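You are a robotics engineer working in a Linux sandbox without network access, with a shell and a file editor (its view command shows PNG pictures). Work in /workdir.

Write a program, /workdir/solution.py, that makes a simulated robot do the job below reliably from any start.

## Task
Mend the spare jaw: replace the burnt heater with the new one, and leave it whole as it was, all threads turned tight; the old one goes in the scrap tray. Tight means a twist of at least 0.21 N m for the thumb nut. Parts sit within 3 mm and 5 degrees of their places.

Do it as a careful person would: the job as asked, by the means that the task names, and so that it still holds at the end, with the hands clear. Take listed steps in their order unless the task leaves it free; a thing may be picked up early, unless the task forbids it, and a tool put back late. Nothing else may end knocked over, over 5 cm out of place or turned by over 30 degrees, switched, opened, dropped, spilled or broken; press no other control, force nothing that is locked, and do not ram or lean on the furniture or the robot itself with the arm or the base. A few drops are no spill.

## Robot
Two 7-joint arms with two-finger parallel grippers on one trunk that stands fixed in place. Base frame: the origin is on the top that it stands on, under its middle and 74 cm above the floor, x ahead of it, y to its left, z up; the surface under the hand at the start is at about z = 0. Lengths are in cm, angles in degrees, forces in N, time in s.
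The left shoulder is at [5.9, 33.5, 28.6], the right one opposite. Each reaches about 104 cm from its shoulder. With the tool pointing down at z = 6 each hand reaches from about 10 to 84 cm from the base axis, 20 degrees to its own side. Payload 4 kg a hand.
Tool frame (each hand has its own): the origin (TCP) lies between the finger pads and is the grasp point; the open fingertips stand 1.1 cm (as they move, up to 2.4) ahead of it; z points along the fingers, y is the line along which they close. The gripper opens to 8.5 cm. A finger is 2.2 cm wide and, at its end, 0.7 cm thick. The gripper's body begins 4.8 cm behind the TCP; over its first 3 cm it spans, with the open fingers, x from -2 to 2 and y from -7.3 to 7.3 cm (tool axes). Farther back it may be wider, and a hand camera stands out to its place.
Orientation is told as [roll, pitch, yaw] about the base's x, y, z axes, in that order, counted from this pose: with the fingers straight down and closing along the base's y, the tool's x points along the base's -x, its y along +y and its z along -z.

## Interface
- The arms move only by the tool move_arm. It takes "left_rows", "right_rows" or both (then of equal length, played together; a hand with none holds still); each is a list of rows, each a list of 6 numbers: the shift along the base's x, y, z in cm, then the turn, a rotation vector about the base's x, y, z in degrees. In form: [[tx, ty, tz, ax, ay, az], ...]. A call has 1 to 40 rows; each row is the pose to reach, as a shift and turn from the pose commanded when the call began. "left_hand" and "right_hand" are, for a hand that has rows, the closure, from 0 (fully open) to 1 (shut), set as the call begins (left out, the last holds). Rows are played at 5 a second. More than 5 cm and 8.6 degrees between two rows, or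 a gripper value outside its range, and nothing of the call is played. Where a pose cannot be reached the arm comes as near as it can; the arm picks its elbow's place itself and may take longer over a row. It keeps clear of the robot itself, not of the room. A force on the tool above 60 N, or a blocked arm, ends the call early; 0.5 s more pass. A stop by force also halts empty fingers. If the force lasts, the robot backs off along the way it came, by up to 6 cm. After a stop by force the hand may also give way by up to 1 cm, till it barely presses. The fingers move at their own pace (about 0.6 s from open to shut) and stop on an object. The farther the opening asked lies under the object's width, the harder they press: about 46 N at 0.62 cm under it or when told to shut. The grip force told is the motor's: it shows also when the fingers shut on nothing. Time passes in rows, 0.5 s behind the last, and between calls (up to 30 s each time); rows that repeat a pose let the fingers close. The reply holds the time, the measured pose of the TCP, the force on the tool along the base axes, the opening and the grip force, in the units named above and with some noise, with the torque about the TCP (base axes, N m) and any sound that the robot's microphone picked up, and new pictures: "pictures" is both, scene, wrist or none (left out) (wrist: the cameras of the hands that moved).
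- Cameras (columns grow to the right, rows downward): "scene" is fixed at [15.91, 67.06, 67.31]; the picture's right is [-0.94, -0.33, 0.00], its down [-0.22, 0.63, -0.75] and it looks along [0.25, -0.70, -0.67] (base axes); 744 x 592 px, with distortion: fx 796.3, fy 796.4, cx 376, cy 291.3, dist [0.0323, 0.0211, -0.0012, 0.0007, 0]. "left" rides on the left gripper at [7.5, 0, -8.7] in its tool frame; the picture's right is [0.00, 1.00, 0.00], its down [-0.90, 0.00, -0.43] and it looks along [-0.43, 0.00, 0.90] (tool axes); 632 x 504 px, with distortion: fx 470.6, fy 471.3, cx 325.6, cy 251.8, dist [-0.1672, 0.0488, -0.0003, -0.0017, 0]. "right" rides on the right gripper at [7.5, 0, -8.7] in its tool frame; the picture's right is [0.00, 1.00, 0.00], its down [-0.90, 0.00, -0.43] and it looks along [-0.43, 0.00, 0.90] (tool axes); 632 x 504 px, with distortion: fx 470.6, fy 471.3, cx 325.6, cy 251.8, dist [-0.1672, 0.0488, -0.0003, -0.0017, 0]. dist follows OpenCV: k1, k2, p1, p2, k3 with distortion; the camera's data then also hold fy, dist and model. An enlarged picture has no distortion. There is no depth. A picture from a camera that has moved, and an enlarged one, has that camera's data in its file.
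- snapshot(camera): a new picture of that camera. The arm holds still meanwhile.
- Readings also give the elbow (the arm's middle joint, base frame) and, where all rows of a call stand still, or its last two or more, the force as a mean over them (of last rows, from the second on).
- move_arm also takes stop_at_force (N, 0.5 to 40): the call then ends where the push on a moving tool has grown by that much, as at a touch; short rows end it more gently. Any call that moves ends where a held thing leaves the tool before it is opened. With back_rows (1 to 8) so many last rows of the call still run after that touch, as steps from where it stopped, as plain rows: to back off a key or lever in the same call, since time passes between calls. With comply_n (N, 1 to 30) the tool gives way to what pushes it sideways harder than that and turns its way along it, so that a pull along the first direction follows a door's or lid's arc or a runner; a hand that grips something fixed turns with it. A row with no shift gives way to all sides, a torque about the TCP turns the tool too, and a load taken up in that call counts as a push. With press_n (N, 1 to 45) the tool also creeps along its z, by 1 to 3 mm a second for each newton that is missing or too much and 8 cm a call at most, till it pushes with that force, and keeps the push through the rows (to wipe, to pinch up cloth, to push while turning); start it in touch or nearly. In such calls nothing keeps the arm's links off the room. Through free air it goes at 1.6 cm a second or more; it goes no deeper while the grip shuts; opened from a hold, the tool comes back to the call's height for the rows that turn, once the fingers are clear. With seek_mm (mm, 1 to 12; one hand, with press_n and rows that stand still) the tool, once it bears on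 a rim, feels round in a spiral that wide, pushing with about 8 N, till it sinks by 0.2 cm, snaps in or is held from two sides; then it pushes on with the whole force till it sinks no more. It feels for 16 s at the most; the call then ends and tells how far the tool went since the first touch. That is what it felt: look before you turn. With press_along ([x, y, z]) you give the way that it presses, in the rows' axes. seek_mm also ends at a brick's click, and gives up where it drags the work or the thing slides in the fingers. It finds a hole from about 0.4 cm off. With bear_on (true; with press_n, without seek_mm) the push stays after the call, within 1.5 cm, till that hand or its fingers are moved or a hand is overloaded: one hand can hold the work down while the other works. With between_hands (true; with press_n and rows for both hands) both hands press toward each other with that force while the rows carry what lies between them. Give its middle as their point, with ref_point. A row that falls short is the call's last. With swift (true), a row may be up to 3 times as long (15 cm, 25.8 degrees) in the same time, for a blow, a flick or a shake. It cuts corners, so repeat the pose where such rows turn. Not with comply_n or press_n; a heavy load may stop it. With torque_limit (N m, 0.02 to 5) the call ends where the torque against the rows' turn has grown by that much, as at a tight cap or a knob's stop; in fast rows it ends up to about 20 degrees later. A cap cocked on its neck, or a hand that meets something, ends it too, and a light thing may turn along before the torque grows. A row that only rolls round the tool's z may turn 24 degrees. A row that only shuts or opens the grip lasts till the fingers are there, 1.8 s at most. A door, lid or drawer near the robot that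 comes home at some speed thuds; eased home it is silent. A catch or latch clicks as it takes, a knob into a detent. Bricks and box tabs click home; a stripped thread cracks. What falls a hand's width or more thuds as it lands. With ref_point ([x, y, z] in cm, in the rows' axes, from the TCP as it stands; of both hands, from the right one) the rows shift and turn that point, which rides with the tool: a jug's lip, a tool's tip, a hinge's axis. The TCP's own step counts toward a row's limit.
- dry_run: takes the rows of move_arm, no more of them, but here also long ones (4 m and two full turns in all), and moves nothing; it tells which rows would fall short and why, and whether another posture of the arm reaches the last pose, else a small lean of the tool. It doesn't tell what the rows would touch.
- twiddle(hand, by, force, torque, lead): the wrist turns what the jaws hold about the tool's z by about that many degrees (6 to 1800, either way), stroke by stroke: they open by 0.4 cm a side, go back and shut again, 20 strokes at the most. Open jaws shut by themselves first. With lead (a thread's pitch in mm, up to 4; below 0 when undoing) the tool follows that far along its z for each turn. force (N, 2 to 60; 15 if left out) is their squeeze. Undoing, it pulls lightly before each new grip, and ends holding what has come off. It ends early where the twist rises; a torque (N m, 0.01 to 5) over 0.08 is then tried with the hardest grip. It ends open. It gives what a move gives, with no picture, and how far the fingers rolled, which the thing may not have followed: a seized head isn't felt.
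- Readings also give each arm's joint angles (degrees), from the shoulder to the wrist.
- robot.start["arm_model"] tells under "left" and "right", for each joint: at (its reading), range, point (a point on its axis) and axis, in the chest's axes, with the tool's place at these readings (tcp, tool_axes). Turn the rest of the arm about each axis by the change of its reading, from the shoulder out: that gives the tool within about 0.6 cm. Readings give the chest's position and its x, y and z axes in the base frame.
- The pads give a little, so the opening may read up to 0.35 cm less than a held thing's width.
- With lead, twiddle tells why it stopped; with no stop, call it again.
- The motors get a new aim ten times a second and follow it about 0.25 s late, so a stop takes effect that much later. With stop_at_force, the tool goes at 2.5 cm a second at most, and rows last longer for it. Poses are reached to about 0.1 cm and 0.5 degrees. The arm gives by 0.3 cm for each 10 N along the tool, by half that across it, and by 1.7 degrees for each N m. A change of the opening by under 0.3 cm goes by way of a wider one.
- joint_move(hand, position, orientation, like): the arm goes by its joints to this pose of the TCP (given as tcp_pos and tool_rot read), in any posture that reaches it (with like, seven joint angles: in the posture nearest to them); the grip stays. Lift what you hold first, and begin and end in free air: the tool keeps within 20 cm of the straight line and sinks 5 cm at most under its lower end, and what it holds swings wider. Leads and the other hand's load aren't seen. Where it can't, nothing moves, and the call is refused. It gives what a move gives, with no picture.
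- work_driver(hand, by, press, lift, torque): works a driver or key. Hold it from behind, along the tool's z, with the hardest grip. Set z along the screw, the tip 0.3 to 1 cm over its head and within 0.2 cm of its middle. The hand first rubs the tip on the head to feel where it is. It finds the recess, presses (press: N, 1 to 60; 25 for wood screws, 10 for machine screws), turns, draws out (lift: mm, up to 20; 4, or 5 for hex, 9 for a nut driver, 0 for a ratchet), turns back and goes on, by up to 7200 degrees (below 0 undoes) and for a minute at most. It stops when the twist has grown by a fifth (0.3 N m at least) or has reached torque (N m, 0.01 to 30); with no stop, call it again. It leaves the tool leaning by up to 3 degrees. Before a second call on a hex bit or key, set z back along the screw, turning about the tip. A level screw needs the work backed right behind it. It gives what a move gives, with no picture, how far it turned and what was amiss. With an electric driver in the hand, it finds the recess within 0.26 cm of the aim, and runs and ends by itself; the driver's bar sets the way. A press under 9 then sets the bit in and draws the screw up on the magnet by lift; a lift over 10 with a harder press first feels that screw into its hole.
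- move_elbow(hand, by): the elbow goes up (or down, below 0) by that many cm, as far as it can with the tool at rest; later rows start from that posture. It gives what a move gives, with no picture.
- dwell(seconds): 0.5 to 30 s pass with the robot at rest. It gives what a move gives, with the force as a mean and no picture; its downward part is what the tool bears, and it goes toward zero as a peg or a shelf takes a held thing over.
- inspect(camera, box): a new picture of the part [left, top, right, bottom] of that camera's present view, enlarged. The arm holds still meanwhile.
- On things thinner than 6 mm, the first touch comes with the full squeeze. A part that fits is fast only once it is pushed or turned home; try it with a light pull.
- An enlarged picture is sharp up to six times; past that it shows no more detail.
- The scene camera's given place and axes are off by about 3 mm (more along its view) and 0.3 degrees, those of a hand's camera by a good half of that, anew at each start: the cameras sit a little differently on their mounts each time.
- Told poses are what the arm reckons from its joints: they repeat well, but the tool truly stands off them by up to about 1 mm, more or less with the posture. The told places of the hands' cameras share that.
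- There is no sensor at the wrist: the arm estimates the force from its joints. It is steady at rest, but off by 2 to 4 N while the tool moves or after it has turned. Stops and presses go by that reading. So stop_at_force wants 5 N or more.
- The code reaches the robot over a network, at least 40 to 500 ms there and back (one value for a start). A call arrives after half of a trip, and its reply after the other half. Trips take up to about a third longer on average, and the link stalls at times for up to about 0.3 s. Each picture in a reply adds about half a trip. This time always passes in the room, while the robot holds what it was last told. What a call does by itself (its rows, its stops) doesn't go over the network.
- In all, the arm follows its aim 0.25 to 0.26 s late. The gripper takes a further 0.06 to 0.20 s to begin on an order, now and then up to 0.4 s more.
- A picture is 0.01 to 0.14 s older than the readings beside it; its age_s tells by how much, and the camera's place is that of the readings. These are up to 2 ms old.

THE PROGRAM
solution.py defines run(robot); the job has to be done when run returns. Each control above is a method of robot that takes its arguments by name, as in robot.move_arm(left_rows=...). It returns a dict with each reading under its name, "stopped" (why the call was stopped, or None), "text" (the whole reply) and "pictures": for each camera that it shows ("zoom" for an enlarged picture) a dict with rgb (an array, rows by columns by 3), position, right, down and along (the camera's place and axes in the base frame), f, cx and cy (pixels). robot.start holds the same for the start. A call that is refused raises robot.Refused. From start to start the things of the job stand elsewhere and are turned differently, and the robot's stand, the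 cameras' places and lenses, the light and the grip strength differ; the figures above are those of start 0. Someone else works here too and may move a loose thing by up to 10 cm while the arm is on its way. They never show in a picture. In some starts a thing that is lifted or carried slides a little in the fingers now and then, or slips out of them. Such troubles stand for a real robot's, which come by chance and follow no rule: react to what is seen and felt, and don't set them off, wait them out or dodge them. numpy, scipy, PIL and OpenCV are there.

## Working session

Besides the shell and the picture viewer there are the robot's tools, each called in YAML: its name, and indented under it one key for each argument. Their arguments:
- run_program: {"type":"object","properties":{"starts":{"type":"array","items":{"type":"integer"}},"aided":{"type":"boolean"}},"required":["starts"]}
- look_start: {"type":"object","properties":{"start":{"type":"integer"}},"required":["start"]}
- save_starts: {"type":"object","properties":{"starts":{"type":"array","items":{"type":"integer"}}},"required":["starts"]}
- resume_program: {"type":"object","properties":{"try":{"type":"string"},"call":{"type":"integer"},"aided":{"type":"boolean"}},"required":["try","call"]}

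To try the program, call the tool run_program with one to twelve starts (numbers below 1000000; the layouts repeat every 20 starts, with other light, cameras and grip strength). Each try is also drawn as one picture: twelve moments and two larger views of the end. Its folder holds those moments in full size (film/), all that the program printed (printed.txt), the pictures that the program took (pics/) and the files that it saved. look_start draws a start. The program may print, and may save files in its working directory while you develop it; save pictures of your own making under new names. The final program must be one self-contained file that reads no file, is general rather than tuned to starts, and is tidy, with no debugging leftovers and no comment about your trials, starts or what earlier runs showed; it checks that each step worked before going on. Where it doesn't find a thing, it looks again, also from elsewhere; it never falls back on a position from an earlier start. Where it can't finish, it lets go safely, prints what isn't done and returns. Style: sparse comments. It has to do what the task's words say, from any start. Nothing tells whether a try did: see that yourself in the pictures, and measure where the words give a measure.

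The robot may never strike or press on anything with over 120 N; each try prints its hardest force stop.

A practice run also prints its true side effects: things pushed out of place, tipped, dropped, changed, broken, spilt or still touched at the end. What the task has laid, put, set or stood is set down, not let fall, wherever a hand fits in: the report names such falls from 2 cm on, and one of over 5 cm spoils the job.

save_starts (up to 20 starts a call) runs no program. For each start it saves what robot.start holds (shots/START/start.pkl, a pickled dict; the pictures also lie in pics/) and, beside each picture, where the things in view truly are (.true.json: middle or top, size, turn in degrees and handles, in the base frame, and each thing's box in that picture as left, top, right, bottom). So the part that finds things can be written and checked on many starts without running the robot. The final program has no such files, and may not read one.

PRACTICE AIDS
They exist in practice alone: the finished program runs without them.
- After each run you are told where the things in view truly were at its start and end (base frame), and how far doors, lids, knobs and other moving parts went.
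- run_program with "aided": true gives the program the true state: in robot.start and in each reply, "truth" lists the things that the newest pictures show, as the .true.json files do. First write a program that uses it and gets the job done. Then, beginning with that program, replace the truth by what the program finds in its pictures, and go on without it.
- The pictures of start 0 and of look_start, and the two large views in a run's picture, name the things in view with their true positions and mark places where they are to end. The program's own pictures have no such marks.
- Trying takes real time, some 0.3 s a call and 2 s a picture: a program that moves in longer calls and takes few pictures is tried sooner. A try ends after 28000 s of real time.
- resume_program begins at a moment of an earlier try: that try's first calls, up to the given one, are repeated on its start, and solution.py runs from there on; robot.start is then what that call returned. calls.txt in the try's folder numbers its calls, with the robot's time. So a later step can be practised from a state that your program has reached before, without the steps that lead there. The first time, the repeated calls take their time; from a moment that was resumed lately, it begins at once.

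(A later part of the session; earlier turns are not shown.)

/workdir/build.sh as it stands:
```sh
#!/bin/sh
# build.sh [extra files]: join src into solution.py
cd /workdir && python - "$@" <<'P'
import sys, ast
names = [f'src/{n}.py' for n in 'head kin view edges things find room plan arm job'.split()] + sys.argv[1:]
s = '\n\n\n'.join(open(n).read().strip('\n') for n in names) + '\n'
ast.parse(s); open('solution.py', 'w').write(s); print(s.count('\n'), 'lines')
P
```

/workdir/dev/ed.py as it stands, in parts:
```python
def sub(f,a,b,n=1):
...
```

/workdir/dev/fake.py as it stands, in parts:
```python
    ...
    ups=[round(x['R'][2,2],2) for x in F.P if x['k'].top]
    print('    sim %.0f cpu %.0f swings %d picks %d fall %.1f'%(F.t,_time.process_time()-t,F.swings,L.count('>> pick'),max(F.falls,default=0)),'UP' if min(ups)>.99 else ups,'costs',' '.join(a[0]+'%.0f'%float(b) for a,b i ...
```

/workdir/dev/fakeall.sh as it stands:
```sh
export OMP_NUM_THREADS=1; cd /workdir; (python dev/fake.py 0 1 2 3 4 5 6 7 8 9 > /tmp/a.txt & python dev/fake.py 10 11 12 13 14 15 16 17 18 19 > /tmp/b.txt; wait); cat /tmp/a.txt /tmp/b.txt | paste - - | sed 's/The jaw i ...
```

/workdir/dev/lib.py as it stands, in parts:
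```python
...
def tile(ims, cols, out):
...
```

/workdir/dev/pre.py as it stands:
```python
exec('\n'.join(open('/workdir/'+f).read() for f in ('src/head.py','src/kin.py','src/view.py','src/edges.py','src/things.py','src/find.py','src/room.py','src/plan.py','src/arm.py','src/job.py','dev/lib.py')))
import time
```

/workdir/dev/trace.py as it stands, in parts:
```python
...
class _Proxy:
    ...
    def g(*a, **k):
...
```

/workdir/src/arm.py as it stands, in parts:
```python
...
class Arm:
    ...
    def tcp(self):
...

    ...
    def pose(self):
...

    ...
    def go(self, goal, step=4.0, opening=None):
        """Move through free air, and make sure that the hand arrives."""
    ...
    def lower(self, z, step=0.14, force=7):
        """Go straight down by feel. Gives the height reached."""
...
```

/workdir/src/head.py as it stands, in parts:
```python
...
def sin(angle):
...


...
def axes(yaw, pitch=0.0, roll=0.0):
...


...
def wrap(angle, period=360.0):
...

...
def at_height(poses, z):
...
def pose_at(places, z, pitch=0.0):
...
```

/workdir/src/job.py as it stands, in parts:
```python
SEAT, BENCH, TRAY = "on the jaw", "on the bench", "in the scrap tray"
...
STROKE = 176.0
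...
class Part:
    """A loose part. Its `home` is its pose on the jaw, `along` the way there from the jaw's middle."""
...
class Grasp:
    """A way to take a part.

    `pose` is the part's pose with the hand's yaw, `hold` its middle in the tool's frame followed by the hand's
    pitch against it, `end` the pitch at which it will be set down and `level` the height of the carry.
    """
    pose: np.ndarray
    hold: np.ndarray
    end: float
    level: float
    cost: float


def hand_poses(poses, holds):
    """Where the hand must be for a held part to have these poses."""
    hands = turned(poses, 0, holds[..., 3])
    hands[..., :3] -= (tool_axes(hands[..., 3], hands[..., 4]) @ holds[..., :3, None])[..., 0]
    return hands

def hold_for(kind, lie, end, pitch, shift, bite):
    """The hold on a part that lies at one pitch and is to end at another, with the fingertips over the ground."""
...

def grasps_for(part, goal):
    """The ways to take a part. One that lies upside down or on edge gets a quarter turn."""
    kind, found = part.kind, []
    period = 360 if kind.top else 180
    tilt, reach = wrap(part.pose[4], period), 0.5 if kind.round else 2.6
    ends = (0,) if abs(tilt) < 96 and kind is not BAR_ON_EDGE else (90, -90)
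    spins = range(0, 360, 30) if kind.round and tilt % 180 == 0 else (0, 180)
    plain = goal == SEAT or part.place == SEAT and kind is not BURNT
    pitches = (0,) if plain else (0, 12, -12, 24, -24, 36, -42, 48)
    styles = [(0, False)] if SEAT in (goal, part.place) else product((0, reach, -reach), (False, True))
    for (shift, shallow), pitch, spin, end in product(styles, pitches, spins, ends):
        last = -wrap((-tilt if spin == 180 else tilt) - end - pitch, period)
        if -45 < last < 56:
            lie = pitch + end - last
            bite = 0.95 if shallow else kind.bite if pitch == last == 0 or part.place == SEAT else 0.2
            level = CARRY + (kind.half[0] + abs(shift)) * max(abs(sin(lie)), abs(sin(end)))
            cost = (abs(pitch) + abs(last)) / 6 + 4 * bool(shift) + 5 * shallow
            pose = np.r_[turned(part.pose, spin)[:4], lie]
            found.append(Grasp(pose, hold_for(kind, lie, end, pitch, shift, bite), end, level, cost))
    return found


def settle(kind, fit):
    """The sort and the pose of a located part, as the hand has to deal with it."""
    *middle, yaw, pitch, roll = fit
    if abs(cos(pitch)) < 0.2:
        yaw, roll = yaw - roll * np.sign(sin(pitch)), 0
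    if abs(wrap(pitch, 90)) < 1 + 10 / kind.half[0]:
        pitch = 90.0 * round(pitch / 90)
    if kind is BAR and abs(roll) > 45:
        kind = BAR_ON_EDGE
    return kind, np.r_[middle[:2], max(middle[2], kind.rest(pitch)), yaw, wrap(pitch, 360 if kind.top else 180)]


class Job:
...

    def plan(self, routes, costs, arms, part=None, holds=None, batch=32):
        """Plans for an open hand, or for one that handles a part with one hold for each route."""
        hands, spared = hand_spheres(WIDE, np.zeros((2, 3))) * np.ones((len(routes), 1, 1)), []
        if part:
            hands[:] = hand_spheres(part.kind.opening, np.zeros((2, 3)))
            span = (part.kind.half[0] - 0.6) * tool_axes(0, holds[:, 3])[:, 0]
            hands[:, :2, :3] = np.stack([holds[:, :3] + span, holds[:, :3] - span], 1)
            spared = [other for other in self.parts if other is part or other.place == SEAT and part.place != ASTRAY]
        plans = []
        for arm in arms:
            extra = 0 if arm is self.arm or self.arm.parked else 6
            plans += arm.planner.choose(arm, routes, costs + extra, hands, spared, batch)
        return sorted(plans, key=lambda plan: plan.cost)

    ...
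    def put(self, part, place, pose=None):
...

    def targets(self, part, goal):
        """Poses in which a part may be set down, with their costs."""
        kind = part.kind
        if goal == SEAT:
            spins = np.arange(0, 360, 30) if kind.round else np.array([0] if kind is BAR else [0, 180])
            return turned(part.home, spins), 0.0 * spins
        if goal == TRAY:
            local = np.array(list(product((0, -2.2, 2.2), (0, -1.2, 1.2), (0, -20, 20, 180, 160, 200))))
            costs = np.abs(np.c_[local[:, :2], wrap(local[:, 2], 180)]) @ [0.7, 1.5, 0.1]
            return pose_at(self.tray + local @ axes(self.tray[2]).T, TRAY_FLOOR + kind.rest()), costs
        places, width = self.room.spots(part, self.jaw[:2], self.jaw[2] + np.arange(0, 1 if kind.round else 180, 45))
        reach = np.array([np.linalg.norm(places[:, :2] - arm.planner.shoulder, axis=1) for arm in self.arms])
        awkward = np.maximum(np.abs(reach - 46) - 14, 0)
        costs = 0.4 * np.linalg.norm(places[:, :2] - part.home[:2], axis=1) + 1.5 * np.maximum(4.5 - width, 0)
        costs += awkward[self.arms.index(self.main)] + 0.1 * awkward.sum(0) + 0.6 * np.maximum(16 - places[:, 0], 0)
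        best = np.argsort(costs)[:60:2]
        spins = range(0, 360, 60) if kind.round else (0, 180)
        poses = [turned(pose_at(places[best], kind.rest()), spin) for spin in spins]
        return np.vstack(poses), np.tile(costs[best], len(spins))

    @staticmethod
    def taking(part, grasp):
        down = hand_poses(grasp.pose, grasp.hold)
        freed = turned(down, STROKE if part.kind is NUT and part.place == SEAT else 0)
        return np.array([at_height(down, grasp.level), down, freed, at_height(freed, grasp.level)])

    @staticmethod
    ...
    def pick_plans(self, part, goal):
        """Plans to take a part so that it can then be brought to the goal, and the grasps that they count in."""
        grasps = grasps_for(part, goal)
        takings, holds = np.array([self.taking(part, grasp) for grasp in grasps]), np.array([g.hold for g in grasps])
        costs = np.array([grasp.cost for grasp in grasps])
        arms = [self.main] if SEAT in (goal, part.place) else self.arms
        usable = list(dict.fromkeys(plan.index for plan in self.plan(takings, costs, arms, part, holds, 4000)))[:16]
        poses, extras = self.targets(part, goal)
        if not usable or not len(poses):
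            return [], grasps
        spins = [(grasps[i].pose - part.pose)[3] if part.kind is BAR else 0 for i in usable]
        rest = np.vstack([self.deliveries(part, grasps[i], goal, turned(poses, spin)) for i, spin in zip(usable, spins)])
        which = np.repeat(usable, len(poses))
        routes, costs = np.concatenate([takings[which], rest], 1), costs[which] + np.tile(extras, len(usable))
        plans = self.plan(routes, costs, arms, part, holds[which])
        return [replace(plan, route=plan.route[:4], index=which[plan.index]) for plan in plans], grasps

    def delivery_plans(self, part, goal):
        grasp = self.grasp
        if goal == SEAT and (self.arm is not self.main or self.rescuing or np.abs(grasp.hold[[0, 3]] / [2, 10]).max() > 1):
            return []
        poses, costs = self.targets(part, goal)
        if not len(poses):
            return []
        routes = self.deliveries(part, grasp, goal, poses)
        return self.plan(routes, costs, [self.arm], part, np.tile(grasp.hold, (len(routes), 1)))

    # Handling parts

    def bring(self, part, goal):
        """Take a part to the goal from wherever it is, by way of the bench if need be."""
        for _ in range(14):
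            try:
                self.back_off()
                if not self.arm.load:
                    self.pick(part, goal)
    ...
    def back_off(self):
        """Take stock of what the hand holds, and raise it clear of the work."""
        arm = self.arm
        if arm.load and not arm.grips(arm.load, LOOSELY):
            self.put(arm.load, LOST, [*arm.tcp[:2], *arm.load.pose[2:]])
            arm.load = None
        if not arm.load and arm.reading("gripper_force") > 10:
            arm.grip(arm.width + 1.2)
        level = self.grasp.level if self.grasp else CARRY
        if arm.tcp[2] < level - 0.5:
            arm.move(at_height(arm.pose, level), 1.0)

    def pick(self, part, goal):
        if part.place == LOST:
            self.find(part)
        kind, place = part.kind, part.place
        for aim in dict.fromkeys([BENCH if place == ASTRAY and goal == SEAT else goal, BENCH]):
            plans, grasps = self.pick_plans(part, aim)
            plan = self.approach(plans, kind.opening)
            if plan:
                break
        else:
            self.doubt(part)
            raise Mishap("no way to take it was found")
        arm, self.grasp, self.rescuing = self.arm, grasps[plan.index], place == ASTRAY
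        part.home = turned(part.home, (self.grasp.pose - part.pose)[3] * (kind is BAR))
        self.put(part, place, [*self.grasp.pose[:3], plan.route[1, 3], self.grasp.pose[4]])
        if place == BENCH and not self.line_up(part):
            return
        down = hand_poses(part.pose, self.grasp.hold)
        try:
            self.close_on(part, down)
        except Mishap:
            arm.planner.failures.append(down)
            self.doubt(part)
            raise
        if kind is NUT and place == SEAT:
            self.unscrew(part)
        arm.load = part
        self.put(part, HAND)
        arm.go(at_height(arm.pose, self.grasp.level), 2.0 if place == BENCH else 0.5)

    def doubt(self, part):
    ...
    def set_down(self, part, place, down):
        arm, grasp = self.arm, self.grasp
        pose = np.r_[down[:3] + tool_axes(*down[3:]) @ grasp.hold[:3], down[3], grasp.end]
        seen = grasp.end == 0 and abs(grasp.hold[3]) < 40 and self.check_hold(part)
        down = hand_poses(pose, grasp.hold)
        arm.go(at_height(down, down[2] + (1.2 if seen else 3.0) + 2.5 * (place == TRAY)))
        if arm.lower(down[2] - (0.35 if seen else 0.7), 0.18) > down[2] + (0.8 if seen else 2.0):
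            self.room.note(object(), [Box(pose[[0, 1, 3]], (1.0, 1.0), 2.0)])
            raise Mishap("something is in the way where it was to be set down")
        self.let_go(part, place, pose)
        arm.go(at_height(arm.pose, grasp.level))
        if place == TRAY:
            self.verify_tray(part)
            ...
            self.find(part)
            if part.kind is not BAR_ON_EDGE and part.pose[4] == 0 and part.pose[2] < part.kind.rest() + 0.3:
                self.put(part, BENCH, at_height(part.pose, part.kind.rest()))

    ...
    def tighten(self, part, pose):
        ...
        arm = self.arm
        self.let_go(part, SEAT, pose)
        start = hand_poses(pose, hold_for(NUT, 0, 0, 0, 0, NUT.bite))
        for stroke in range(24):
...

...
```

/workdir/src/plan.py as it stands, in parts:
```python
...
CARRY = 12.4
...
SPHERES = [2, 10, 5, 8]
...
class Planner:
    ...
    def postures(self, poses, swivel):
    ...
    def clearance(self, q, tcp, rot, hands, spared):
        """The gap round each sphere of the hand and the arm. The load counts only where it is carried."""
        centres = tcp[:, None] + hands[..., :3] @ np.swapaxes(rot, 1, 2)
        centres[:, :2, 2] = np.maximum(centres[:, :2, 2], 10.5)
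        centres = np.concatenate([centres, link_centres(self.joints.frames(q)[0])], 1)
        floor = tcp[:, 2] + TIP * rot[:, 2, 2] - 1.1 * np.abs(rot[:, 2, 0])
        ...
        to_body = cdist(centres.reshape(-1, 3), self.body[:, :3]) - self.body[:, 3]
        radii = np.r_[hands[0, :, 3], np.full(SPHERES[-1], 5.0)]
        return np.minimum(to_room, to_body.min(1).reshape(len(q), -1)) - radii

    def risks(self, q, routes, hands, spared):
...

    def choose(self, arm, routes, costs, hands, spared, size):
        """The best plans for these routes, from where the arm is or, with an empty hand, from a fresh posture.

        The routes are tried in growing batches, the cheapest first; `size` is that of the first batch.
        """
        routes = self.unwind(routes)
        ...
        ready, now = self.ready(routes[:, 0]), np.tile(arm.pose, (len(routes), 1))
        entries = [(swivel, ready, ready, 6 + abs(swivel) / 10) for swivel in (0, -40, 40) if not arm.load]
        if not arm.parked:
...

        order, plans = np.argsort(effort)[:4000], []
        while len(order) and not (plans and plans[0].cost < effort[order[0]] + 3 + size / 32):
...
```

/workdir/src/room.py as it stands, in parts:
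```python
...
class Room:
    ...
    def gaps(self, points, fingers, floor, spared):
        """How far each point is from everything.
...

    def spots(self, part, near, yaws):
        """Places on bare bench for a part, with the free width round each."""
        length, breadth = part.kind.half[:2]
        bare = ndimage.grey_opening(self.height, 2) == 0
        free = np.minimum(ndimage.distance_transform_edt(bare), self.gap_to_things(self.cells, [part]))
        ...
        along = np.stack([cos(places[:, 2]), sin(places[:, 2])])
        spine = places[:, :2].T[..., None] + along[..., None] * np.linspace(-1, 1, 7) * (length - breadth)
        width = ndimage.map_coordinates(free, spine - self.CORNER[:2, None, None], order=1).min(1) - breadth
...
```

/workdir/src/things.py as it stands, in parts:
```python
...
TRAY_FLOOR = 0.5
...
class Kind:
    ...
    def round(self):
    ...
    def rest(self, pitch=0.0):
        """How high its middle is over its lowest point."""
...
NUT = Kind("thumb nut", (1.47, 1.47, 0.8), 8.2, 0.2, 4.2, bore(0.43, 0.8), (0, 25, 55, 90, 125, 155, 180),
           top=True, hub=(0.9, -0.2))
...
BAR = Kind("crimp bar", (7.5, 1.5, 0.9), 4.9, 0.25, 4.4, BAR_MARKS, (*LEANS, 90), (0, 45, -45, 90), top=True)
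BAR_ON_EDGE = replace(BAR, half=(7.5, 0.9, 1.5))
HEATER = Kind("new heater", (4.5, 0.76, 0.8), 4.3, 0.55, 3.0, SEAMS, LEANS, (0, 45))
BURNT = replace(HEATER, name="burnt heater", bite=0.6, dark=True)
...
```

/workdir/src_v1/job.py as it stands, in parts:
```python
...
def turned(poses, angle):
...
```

View /tmp/m1.png

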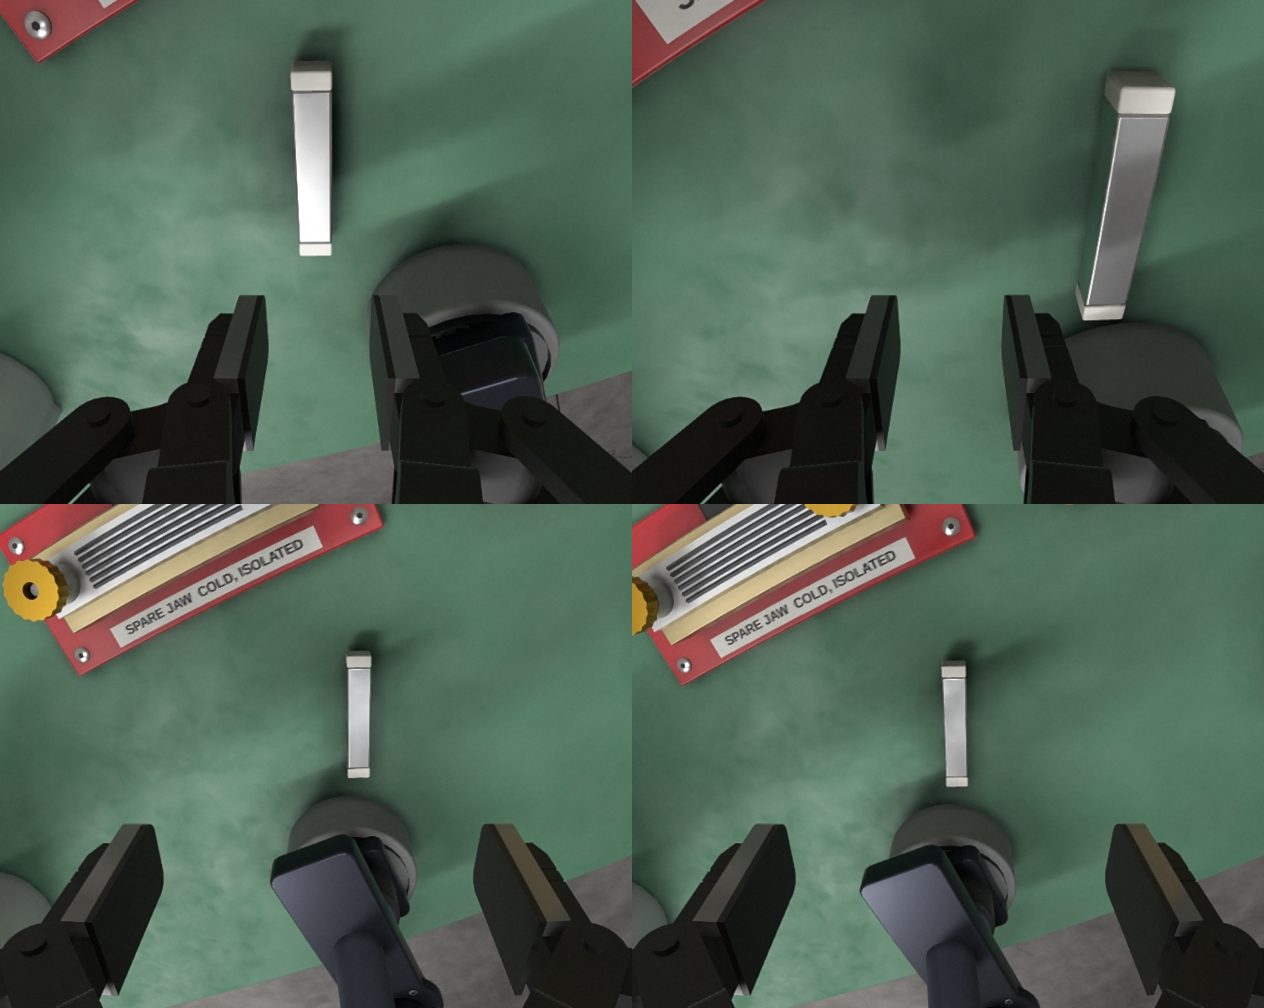

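```bash
cd /workdir && python - <<'E'
exec(open('/workdir/dev/ed.py').read())
sub('src/job.py','''    level: float
    cost: float

''','''    level: float
    cost: float

    def way_up(self, down):
        """The hand's way from the grasp: straight up, then on to the carry, drawing back if it leans over the bench."""
        back = np.r_[axes(down[3])[:, 0] * 10 * sin(down[4]) * (self.pose[2] < 2), 0, 0]
        return at_height(down, min(down[2] + 4.4, self.level)), at_height(down + back, self.level)

''')
sub('src/job.py','''        return np.array([at_height(down, grasp.level), down, freed, at_height(freed, grasp.level)])
''','''        return np.array([*grasp.way_up(down)[::-1], down, freed, *grasp.way_up(freed)])
''')
sub('src/job.py','route=plan.route[:4]','route=plan.route[:takings.shape[1]]')
sub('src/job.py','''        arm.go(at_height(arm.pose, self.grasp.level), 2.0 if place == BENCH else 0.5)
''','''        for pose, step in zip(self.grasp.way_up(arm.pose), (2.0 if place == BENCH else 0.5, 2.0)):
            arm.go(pose, step)
''')
sub('src/job.py','''            down = hand_poses(part.pose, self.grasp.hold)
            arm.go(at_height(down, down[2] + 4.2))
''','''            arm.go(self.grasp.way_up(hand_poses(part.pose, self.grasp.hold))[0])
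''')
sub('src/job.py','''        arm = self.arm
        if arm.lower(down[2], 0.4, 9)''','''        arm = self.arm
        arm.go(self.grasp.way_up(down)[0])
        if arm.lower(down[2], 0.4, 9)''')
sub('src/job.py','''        places, width = self.room.spots(part, self.jaw[:2], self.jaw[2] + np.arange(0, 1 if kind.round else 180, 45))
''','''        return self.parking(part)

    def parking(self, part):
        """Free poses on the bench near a part's seat, from which the working hand can take it again."""
        kind = part.kind
        places, width = self.room.spots(part, self.jaw[:2], self.jaw[2] + np.arange(0, 1 if kind.round else 180, 45))
''')
sub('src/job.py','''        best = np.argsort(costs)[:60:2]
        spins = range(0, 360, 60) if kind.round else (0, 180)
        poses = [turned(pose_at(places[best], kind.rest()), spin) for spin in spins]
        return np.vstack(poses), np.tile(costs[best], len(spins))
''','''        best = np.argsort(costs)[:60 if kind.round else 180:2]
        spins = np.arange(0, 360, 60 if kind.round else 180)
        poses = turned(pose_at(places[best], kind.rest())[:, None], spins)
        holds = np.tile(plain_hold(kind), (len(best) * len(spins), 1))
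        down = hand_poses(poses.reshape(-1, 5), holds)
        plans = self.plan(np.stack([at_height(down, CARRY), down], 1), 0 * down[:, 0], [self.main], part, holds, 4000)
        ease = np.full(len(best), np.inf)
        for plan in plans[::-1]:
            ease[plan.index // len(spins)] = plan.cost
        costs = costs[best] + 0.5 * (ease - ease.min(initial=99))
        good = np.argsort(costs)[:min(24, np.isfinite(costs).sum())]
        return poses[good].reshape(-1, 5), np.repeat(costs[good], len(spins))
''')
sub('src/job.py','''def grasps_for(part, goal):''','''def plain_hold(kind):
    return hold_for(kind, 0, 0, 0, 0, kind.bite)


def grasps_for(part, goal):''')
sub('src/job.py','hand_poses(pose, hold_for(NUT, 0, 0, 0, 0, NUT.bite))','hand_poses(pose, plain_hold(NUT))')
sub('src/plan.py','''        """The gap round each sphere of the hand and the arm. The load counts only where it is carried."""
        centres = tcp[:, None] + hands[..., :3] @ np.swapaxes(rot, 1, 2)
        centres[:, :2, 2] = np.maximum(centres[:, :2, 2], 10.5)
''','''        """The gap round each sphere of the hand and the arm. The load counts only when it is over the jaw's height."""
        centres = tcp[:, None] + hands[..., :3] @ np.swapaxes(rot, 1, 2)
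''')
sub('src/plan.py','''        radii = np.r_[hands[0, :, 3], np.full(SPHERES[-1], 5.0)]
        return np.minimum(to_room, to_body.min(1).reshape(len(q), -1)) - radii
''','''        gaps = np.minimum(to_room, to_body.min(1).reshape(len(q), -1)) - np.r_[hands[0, :, 3], [5.0] * SPHERES[-1]]
        gaps[:, :2][centres[:, :2, 2] < 9.5] = np.inf
        return gaps
''')
sub('src/job.py','''        plans = []
        for arm in arms:
            extra''','''        plans = []
        for arm in arms if len(routes) else ():
            extra''')
sub('src/job.py','''        if not len(poses):
            return []
        routes = self.deliveries''','''        routes = self.deliveries''')
sub('src/job.py','if not usable or not len(poses):','if not usable:')
sub('dev/fake.py',"L)[8:]),flush=True)","L)[8:48]),flush=True)")
E
./build.sh; export OMP_NUM_THREADS=1; (python dev/fake.py 15 13,10.6,-5.1,157 15,8.5,5.5,20 > /tmp/a.txt & python dev/fake.py 5 0 11,9.5,0,80 > /tmp/b.txt; wait); cat /tmp/a.txt /tmp/b.txt | cut -c1-250
```

```text
1609 lines
15 The jaw is mended. | CPU 39 | []
    sim 792 cpu 38 swings 6 picks 13 fall 0.0 UP costs l19 l13 l17 l10 l15 l10 l17 l13 l29 l23 l4 l2 l1 l38 l19 l5 l3 l5 l2 l5 l1 l4 l2 l7 l4 l8 l5
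13,10.6,-5.1,157 The jaw is mended. | CPU 80 | []
    sim 792 cpu 40 swings 6 picks 13 fall 0.0 UP costs l15 l9 l15 l11 l13 l11 l13 l10 l24 l21 l5 l2 l2 l27 l17 l9 l2 l6 l3 l5 l2 l4 l2 l8 l6 l7 l4
15,8.5,5.5,20 The jaw is mended. | CPU 117 | []
    sim 791 cpu 37 swings 6 picks 13 fall 0.0 UP costs l19 l13 l15 l9 l13 l10 l14 l10 l23 l20 l3 l2 l1 l47 l23 l5 l4 l5 l2 l5 l1 l3 l1 l7 l4 l8 l6
5 The jaw is mended. | CPU 43 | []
    sim 818 cpu 42 swings 10 picks 13 fall 0.0 UP costs l24 l14 l15 l10 l11 l8 l8 l8 l17 l14 l3 l2 l3 r43 r20 l29 l4 l3 l2 l7 l4 l3 l1 l13 l9 l9 l8
0 The jaw is mended. | CPU 79 | []
    sim 777 cpu 36 swings 7 picks 12 fall 0.0 UP costs r14 r8 r15 r10 r7 r6 r12 r11 r13 r12 r12 r10 r7 r8 r3 r5 r3 r3 r1 r4 r2 r7 r5 r8 r5
11,9.5,0,80 Not done: fit the new heater; put the bar and the sleeves back; tighten both thumb nuts. | CPU 241 | ['new heater: no way to take it was found', 'new heater: no way to take it was found', 'new heater: no way to take it was found', 'new he
    sim 1738 cpu 163 swings 106 picks 20 fall 0.0 UP costs r16 r9 r16 r11 r10 r9 r10 r8 r20 r17 r14 r12 r7 r2 r6 r5 r2 r3 r9 r7 r9 r2 r4 r2 r5 r8 r2 r6 r3 r2 r9 r7 l14 l2 l4 l8 r12 r1 r3 r28
```

```bash
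cd /workdir && export OMP_NUM_THREADS=1; (python dev/fake.py 0:0,1,-7.1,-9.5,1.47,-176,90,0 0:0,2,-7.1,-12,0.8,20,180,0 0:4,1,-7,-19,0.9,-2,180,0 0:4,2,7,11.6,1.5,-37,0,90 0:2,1,-12.6,-0.8,1.2,9,-28,0 > /tmp/a.txt 2>&1 & python dev/fake.py 2:2,2,4.2,-6.9,1.05,0,90,0 2:4,1,-4.7,-3.3,5.7,-75,-40,0 1:5,1,23.4,-0.5,1.3,0,0,0 1:6,1,0,0.2,6.8,0,0,0 3:0,1,3.5,0.4,6.7,0,0,0  > /tmp/b.txt 2>&1; wait); cat /tmp/a.txt /tmp/b.txt | cut -c1-250
```

```text
0:0,1,-7.1,-9.5,1.47,-176,90,0 The jaw is mended. | CPU 46 | ['thumb nut: it left the fingers']
    sim 827 cpu 45 swings 7 picks 13 fall 0.0 UP costs r14 r2 r5 r4 r38 r13 r4 r2 r7 r15 r8 r7 r6 r8 r7 r12 r10 r12 r10 r7 r8 r3 r6 r3 r3 r1 r3 r1 r7 r6 r7 r4
0:0,2,-7.1,-12,0.8,20,180,0 Not done: tighten both thumb nuts. | CPU 192 | ['thumb nut: it left the fingers', 'thumb nut: no way to take it was found', 'thumb nut: no way to take it was found', 'thumb nut: no way to take it was found']
    sim 1798 cpu 146 swings 114 picks 24 fall 0.0 [np.float64(0.0), np.float64(1.0), np.float64(1.0)] costs r14 r8 r15 r10 r7 r6 r12 r11 r13 r12 r12 r10 r7 r8 r3 r5 r3 r3 r1 r4 r2 r7 r4 r4 r2 r38 r12 r2 r4 r7 r4 r3 r2 r1 r4 r4 r4 r2 r5 r8
0:4,1,-7,-19,0.9,-2,180,0 Not done: take the jaw apart; put the burnt heater in the scrap tray; fit the new heater; put the bar and the sleeves back; tighten both thumb nuts. | CPU 328 | ['crimp bar: it left the fingers', 'crimp bar: no way to take i
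    sim 1686 cpu 136 swings 103 picks 18 fall 0.0 [np.float64(1.0), np.float64(1.0), np.float64(-1.0)] costs r14 r8 r15 r10 r7 r6 r12 r11 r13 r2 r5 r4 r2 r2 r8 r3 r4 r2 r3 r1 r6 r8 r4 r3 r1 r1 r2 r3 l14 l2 l4 l8 r12 r1 r3 r28 l34 l4 l3 l3
0:4,2,7,11.6,1.5,-37,0,90 The jaw is mended. | CPU 372 | ['crimp bar: it left the fingers']
    sim 893 cpu 44 swings 11 picks 15 fall 0.0 UP costs r14 r8 r15 r10 r7 r6 r12 r11 r13 r12 r12 r10 r7 r8 r3 r5 r2 r7 r3 l68 l21 l5 l6 l6 l43 l21 l3 l3 l4 r18 r3 r3 r1 r4 r2 r8 r7 r12 r9
0:2,1,-12.6,-0.8,1.2,9,-28,0 The jaw is mended. | CPU 411 | ['spacer sleeve: it left the fingers']
    sim 823 cpu 39 swings 7 picks 13 fall 0.0 UP costs r14 r8 r15 r10 r7 r1 r4 r4 r16 r7 r2 r6 r3 r12 r10 r12 r10 r12 r10 r7 r8 r3 r6 r4 r3 r1 r4 r2 r7 r5 r8 r6
2:2,2,4.2,-6.9,1.05,0,90,0 The jaw is mended. | CPU 45 | ['spacer sleeve: it left the fingers']
    sim 848 cpu 44 swings 10 picks 14 fall 0.0 UP costs l15 l9 l13 l9 l10 l9 l11 l10 l17 l16 l4 l2 l2 l10 l3 l4 l2 l4 l2 l5 l5 r67 r16 r6 r1 r4 l14 l1 l2 l1 l8 l6 l9 l7
2:4,1,-4.7,-3.3,5.7,-75,-40,0 The jaw is mended. | CPU 90 | ['crimp bar: it left the fingers']
    sim 857 cpu 45 swings 10 picks 13 fall 0.0 UP costs l15 l9 l13 l9 l10 l9 l11 l10 l17 l2 l5 l4 r12 r2 r7 r6 r2 r4 r2 r30 r14 r4 r3 r8 l14 l1 l0 l8 l2 l8 l5 l2 l1 l2 l1 l7 l5 l8 l6
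1:5,1,23.4,-0.5,1.3,0,0,0 The jaw is mended. | CPU 127 | ['burnt heater: it left the fingers']
    sim 804 cpu 37 swings 7 picks 13 fall 0.0 UP costs r17 r9 r14 r9 r8 r7 r12 r10 r28 r19 r14 r7 r7 r4 r13 r6 r4 r6 r2 r5 r3 r3 r1 r10 r2 r7 r6 r7 r5
1:6,1,0,0.2,6.8,0,0,0 The jaw is mended. | CPU 161 | ['new heater: it left the fingers']
    sim 829 cpu 34 swings 7 picks 14 fall 0.0 UP costs r17 r9 r14 r9 r8 r7 r12 r10 r28 r19 r14 r12 r7 r5 r2 r6 r3 r12 r6 r4 r6 r6 r8 r2 r5 r3 r3 r1 r6 r2 r6 r5 r7 r5
3:0,1,3.5,0.4,6.7,0,0,0 The jaw is mended. | CPU 197 | ['thumb nut: it left the fingers']
    sim 806 cpu 36 swings 6 picks 13 fall 0.0 UP costs r15 r2 r5 r5 r13 r8 r2 r5 r5 r13 r8 r9 r7 r11 r10 r13 r12 r10 r8 r5 r10 r5 r6 r4 r4 r2 r5 r2 r8 r4 r8 r6
```

```bash
cd /workdir && python - <<'E'
exec(open('/workdir/dev/ed.py').read())
s=open('src/job.py').read()
a=s.index('def plain_hold(kind):'); b=s.index('def settle(kind, fit):')
s=s[:a]+'''def turns_left(kind, pitch):
    """How many quarter turns it takes to get a part upright."""
    quarters = round(abs(pitch) / 90)
    return 2 - quarters if kind is BAR_ON_EDGE else quarters


def grasps_for(part, plain):
    """The ways to take a part, or only the plainest. Those that turn it towards upright cost the least."""
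    kind, found = part.kind, []
    period = 360 if kind.top else 180
    tilt, reach = wrap(part.pose[4], period), 0.5 if kind.round else 2.6
    ends = [end for end in (0, 90, -90, 180) if end <= period / 2 and turns_left(kind, end) <= turns_left(kind, tilt)]
    spins = range(0, 360, 30) if kind.round and tilt % 180 == 0 else (0, 180)
    styles = [(0, False)] if plain or part.place == SEAT else product((0, reach, -reach), (False, True))
    for (shift, shallow), pitch, spin, end in product(styles, (0, 12, -12, 24, -24, 36, -42, 48), spins, ends):
        last = -wrap((-tilt if spin == 180 else tilt) - end - pitch, period)
        if -45 < last < 56:
            lie = pitch + end - last
            bite = 0.95 if shallow else kind.bite if pitch == last == 0 or part.place == SEAT else 0.2
            level = CARRY + (kind.half[0] + abs(shift)) * max(abs(sin(lie)), abs(sin(end)))
            cost = (abs(pitch) + abs(last)) / 6 + 4 * bool(shift) + 5 * shallow + 70 * turns_left(kind, end)
            pose = np.r_[turned(part.pose, spin)[:4], lie]
            found.append(Grasp(pose, hold_for(kind, lie, end, pitch, shift, bite), end, level, cost))
    least = min(grasp.cost for grasp in found)
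    return [grasp for grasp in found if not plain or grasp.cost < least + 1]


'''+s[b:]
a=s.index('    def targets(self, part, goal):'); b=s.index('    # Handling parts')
s=s[:a]+'''    def targets(self, part, goal, end):
        """Poses in which a part may be set down, with their costs."""
        kind = part.kind
        if goal == SEAT:
            spins = np.arange(0, 360, 30) if kind.round else np.array([0] if kind is BAR else [0, 180])
            return turned(part.home, spins), 0.0 * spins
        if goal == TRAY:
            local = np.array(list(product((0, -2.2, 2.2), (0, -1.2, 1.2), (0, -20, 20, 180, 160, 200))))
            costs = np.abs(np.c_[local[:, :2], wrap(local[:, 2], 180)]) @ [0.7, 1.5, 0.1]
            return pose_at(self.tray + local @ axes(self.tray[2]).T, TRAY_FLOOR + kind.rest(end), end), costs
        poses, costs = self.parking(part, end)
        spins = np.array([0]) if end % 180 else np.arange(0, 360, 60 if kind.round else 180)
        return turned(poses[:, None], spins).reshape(-1, 5), np.repeat(costs, len(spins))

    def parking(self, part, end):
        """Free poses on the bench near a part's seat, with costs that tell how well it can be taken again there."""
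        kind, upright = part.kind, turns_left(part.kind, end) == 0
        yaws = np.arange(0, 360 if end % 180 else 1 if kind.round else 180, 45)
        places, width = self.room.spots(part, self.jaw[:2], self.jaw[2] + yaws, kind.rest(end + 90))
        reach = np.array([np.linalg.norm(places[:, :2] - arm.planner.shoulder, axis=1) for arm in self.arms])
        awkward = np.maximum(np.abs(reach - 46) - 14, 0)
        costs = 0.4 * np.linalg.norm(places[:, :2] - part.home[:2], axis=1) + 1.5 * np.maximum(4.5 - width, 0)
        costs += awkward[self.arms.index(self.main)] + 0.1 * awkward.sum(0) + 0.6 * np.maximum(16 - places[:, 0], 0)
        again = grasps_for(Part(kind, place=BENCH, pose=np.array([0, 0, kind.rest(end), 0, end])), True)
        stride = 2 if upright else 5
        best = np.argsort(costs)[::stride][:(360 if upright else 720) // len(again)]
        holds = np.tile([grasp.hold for grasp in again], (len(best), 1))
        down = hand_poses((pose_at(places[best], 0)[:, None] + [grasp.pose for grasp in again]).reshape(-1, 5), holds)
        routes, ease = np.stack([at_height(down, again[0].level), down], 1), np.full(len(best), 200.0)
        for plan in self.plan(routes, 0 * down[:, 0], [self.main] if upright else self.arms, part, holds, True)[::-1]:
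            ease[plan.index // len(again)] = plan.cost
        costs = costs[best] + 0.5 * (ease - ease.min(initial=200))
        good = np.argsort(costs)[:24 if upright else 60]
        return pose_at(places[best[good]], kind.rest(end), end), costs[good]

    @staticmethod
    def taking(part, grasp):
        down = hand_poses(grasp.pose, grasp.hold)
        freed = turned(down, STROKE if part.kind is NUT and part.place == SEAT else 0)
        return np.array([*grasp.way_up(down)[::-1], down, freed, *grasp.way_up(freed)])

    @staticmethod
    def deliveries(part, grasp, goal, poses):
        down = hand_poses(poses, grasp.hold)
        started = turned(down, -STROKE if part.kind is NUT and goal == SEAT else 0)
        return np.stack([at_height(down, grasp.level), down, started], 1)

    def pick_plans(self, part, goal):
        """Plans to take a part so that it can then be brought to the goal, and the grasps that they count in."""
        grasps = grasps_for(part, goal == SEAT or part.place == SEAT and part.kind is not BURNT)
        takings, holds = np.array([self.taking(part, grasp) for grasp in grasps]), np.array([g.hold for g in grasps])
        costs = np.array([grasp.cost for grasp in grasps])
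        arms = [self.main] if SEAT in (goal, part.place) else self.arms
        usable = list(dict.fromkeys(plan.index for plan in self.plan(takings, costs, arms, part, holds, True)))[:16]
        if not usable:
            return [], grasps
        targets = {end: self.targets(part, goal, end) for end in {grasps[i].end for i in usable}}
        onward, extras, which = [], [], []
        for i in usable:
            poses, extra = targets[grasps[i].end]
            spin = (grasps[i].pose - part.pose)[3] if part.kind is BAR and goal == SEAT else 0
            onward.append(self.deliveries(part, grasps[i], goal, turned(poses, spin)))
            extras, which = np.r_[extras, extra], which + [i] * len(poses)
        routes = np.concatenate([takings[which], np.vstack(onward)], 1)
        plans = self.plan(routes, costs[which] + extras, arms, part, holds[which])
        return [replace(plan, route=plan.route[:takings.shape[1]], index=which[plan.index]) for plan in plans], grasps

    def delivery_plans(self, part, goal):
        grasp = self.grasp
        fit_for_seat = self.arm is self.main and not self.rescuing and abs(grasp.hold[0]) < 2 and abs(grasp.hold[3]) < 10
        if goal == SEAT and not fit_for_seat:
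            return []
        poses, costs = self.targets(part, goal, grasp.end)
        routes = self.deliveries(part, grasp, goal, poses)
        return self.plan(routes, costs, [self.arm], part, np.tile(grasp.hold, (len(routes), 1)))

'''+s[b:]
open('src/job.py','w').write(s)
sub('src/job.py','hand_poses(pose, plain_hold(NUT))','hand_poses(pose, hold_for(NUT, 0, 0, 0, 0, NUT.bite))')
sub('src/job.py','part=None, holds=None, batch=32):','part=None, holds=None, thorough=False):')
sub('src/job.py','hands, spared, batch)','hands, spared, thorough)')
sub('src/job.py','if part.kind is not BAR_ON_EDGE and part.pose[4] == 0 and part.pose[2] < part.kind.rest() + 0.3:','if turns_left(part.kind, part.pose[4]) == 0 and part.pose[2] < part.kind.rest() + 0.3:')
sub('src/job.py','self.put(part, BENCH, at_height(part.pose, part.kind.rest()))','self.put(part, BENCH, pose_at(part.pose[[0, 1, 3]], part.kind.rest()))')
sub('src/plan.py','''hands, spared, size):
        """The best plans for these routes, from where the arm is or, with an empty hand, from a fresh posture.

        The routes are tried in growing batches, the cheapest first; `size` is that of the first batch.
        """''','''hands, spared, thorough):
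        """The best plans for these routes, from where the arm is or, with an empty hand, from a fresh posture.

        The cheapest routes are tried first, till one is good enough. A thorough search tries all, from all postures.
        """''')
sub('src/plan.py','for swivel in (0, -40, 40) if not arm.load]','for swivel in (0, -40, 40) if thorough or not arm.load]')
sub('src/plan.py','order, plans = np.argsort(effort)[:4000], []','order, plans, size = np.argsort(effort)[:5000], [], 5000 if thorough else 32')
sub('src/room.py','''    def spots(self, part, near, yaws):
        """Places on bare bench for a part, with the free width round each."""
        length, breadth = part.kind.half[:2]
''','''    def spots(self, part, near, yaws, length):
        """Places on bare bench for a part, with the free width round each."""
        breadth = part.kind.half[1]
''')
sub('src/room.py','np.linspace(-1, 1, 7) * (length - breadth)','np.linspace(-1, 1, 7) * max(length - breadth, 0)')
sub('src/things.py','replace(BAR, half=(7.5, 0.9, 1.5))','replace(BAR, half=(7.5, 0.9, 1.5), top=False)')
E
./build.sh; export OMP_NUM_THREADS=1; (python dev/fake.py 0:0,2,-7.1,-12,0.8,20,180,0 0:4,1,-7,-19,0.9,-2,180,0 0:4,2,7,11.6,1.5,-37,0,90 > /tmp/a.txt 2>&1 & python dev/fake.py 2:2,2,4.2,-6.9,1.05,0,90,0 4:4,2,-7,-12,0.9,-2,180,0  1:0,1,12,-14,0.8,20,180,0 > /tmp/b.txt 2>&1; wait); cat /tmp/a.txt /tmp/b.txt | cut -c1-250
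```

```text
1616 lines
0:0,2,-7.1,-12,0.8,20,180,0 The jaw is mended. | CPU 69 | ['thumb nut: it left the fingers']
    sim 888 cpu 68 swings 8 picks 15 fall 0.0 UP costs r14 r8 r15 r10 r7 r6 r11 r10 r13 r12 r12 r10 r7 r8 r3 r5 r3 r3 r1 r4 r2 r7 r4 r4 r2 r116 r18 r5 r4 r2 r52 r16 r4 r8 r6 r7 r6 r8 r6
0:4,1,-7,-19,0.9,-2,180,0 The jaw is mended. | CPU 137 | ['crimp bar: it left the fingers']
    sim 896 cpu 68 swings 7 picks 15 fall 0.0 UP costs r14 r8 r15 r10 r7 r6 r11 r10 r13 r2 r5 r4 r170 r13 r3 r8 r5 r104 r14 r2 r4 r10 r35 r16 r3 r3 r6 r13 r10 r7 r8 r3 r5 r3 r3 r1 r4 r2 r7 r5
0:4,2,7,11.6,1.5,-37,0,90 The jaw is mended. | CPU 199 | ['crimp bar: it left the fingers']
    sim 896 cpu 62 swings 11 picks 15 fall 0.0 UP costs r14 r8 r15 r10 r7 r6 r11 r10 r13 r12 r12 r10 r7 r8 r3 r5 r2 r7 r3 l140 l16 l5 l4 l3 l43 l19 l4 l4 l4 r18 r3 r3 r1 r4 r2 r8 r7 r12 r9
2:2,2,4.2,-6.9,1.05,0,90,0 The jaw is mended. | CPU 60 | ['spacer sleeve: it left the fingers']
    sim 848 cpu 59 swings 10 picks 14 fall 0.0 UP costs l15 l9 l13 l9 l10 l9 l11 l10 l17 l16 l4 l2 l2 l10 l3 l4 l2 l4 l2 l5 l5 r66 r16 r6 r1 r4 l14 l1 l2 l1 l8 l6 l9 l7
4:4,2,-7,-12,0.9,-2,180,0 The jaw is mended. | CPU 125 | ['crimp bar: it left the fingers']
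    sim 902 cpu 65 swings 12 picks 15 fall 0.0 UP costs r12 r6 r14 r8 r8 r7 r12 r10 r15 r13 r14 r8 r9 r8 r4 r8 r4 r3 r8 l121 l11 l1 l3 l7 l36 l15 l1 l2 l6 r22 r9 r3 r1 r2 r1 r7 r6 r8 r6
1:0,1,12,-14,0.8,20,180,0 The jaw is mended. | CPU 197 | ['thumb nut: it left the fingers']
    sim 912 cpu 72 swings 7 picks 15 fall 0.0 UP costs r17 r2 r5 r5 r4 r4 r8 r6 r136 r41 r4 r13 r3 r95 r15 r2 r5 r5 r60 r30 r5 r7 r3 r16 r10 r9 r8 r12 r11 r27 r20 r13 r11 r5 r4 r1 r4 r2 r2 r0
```

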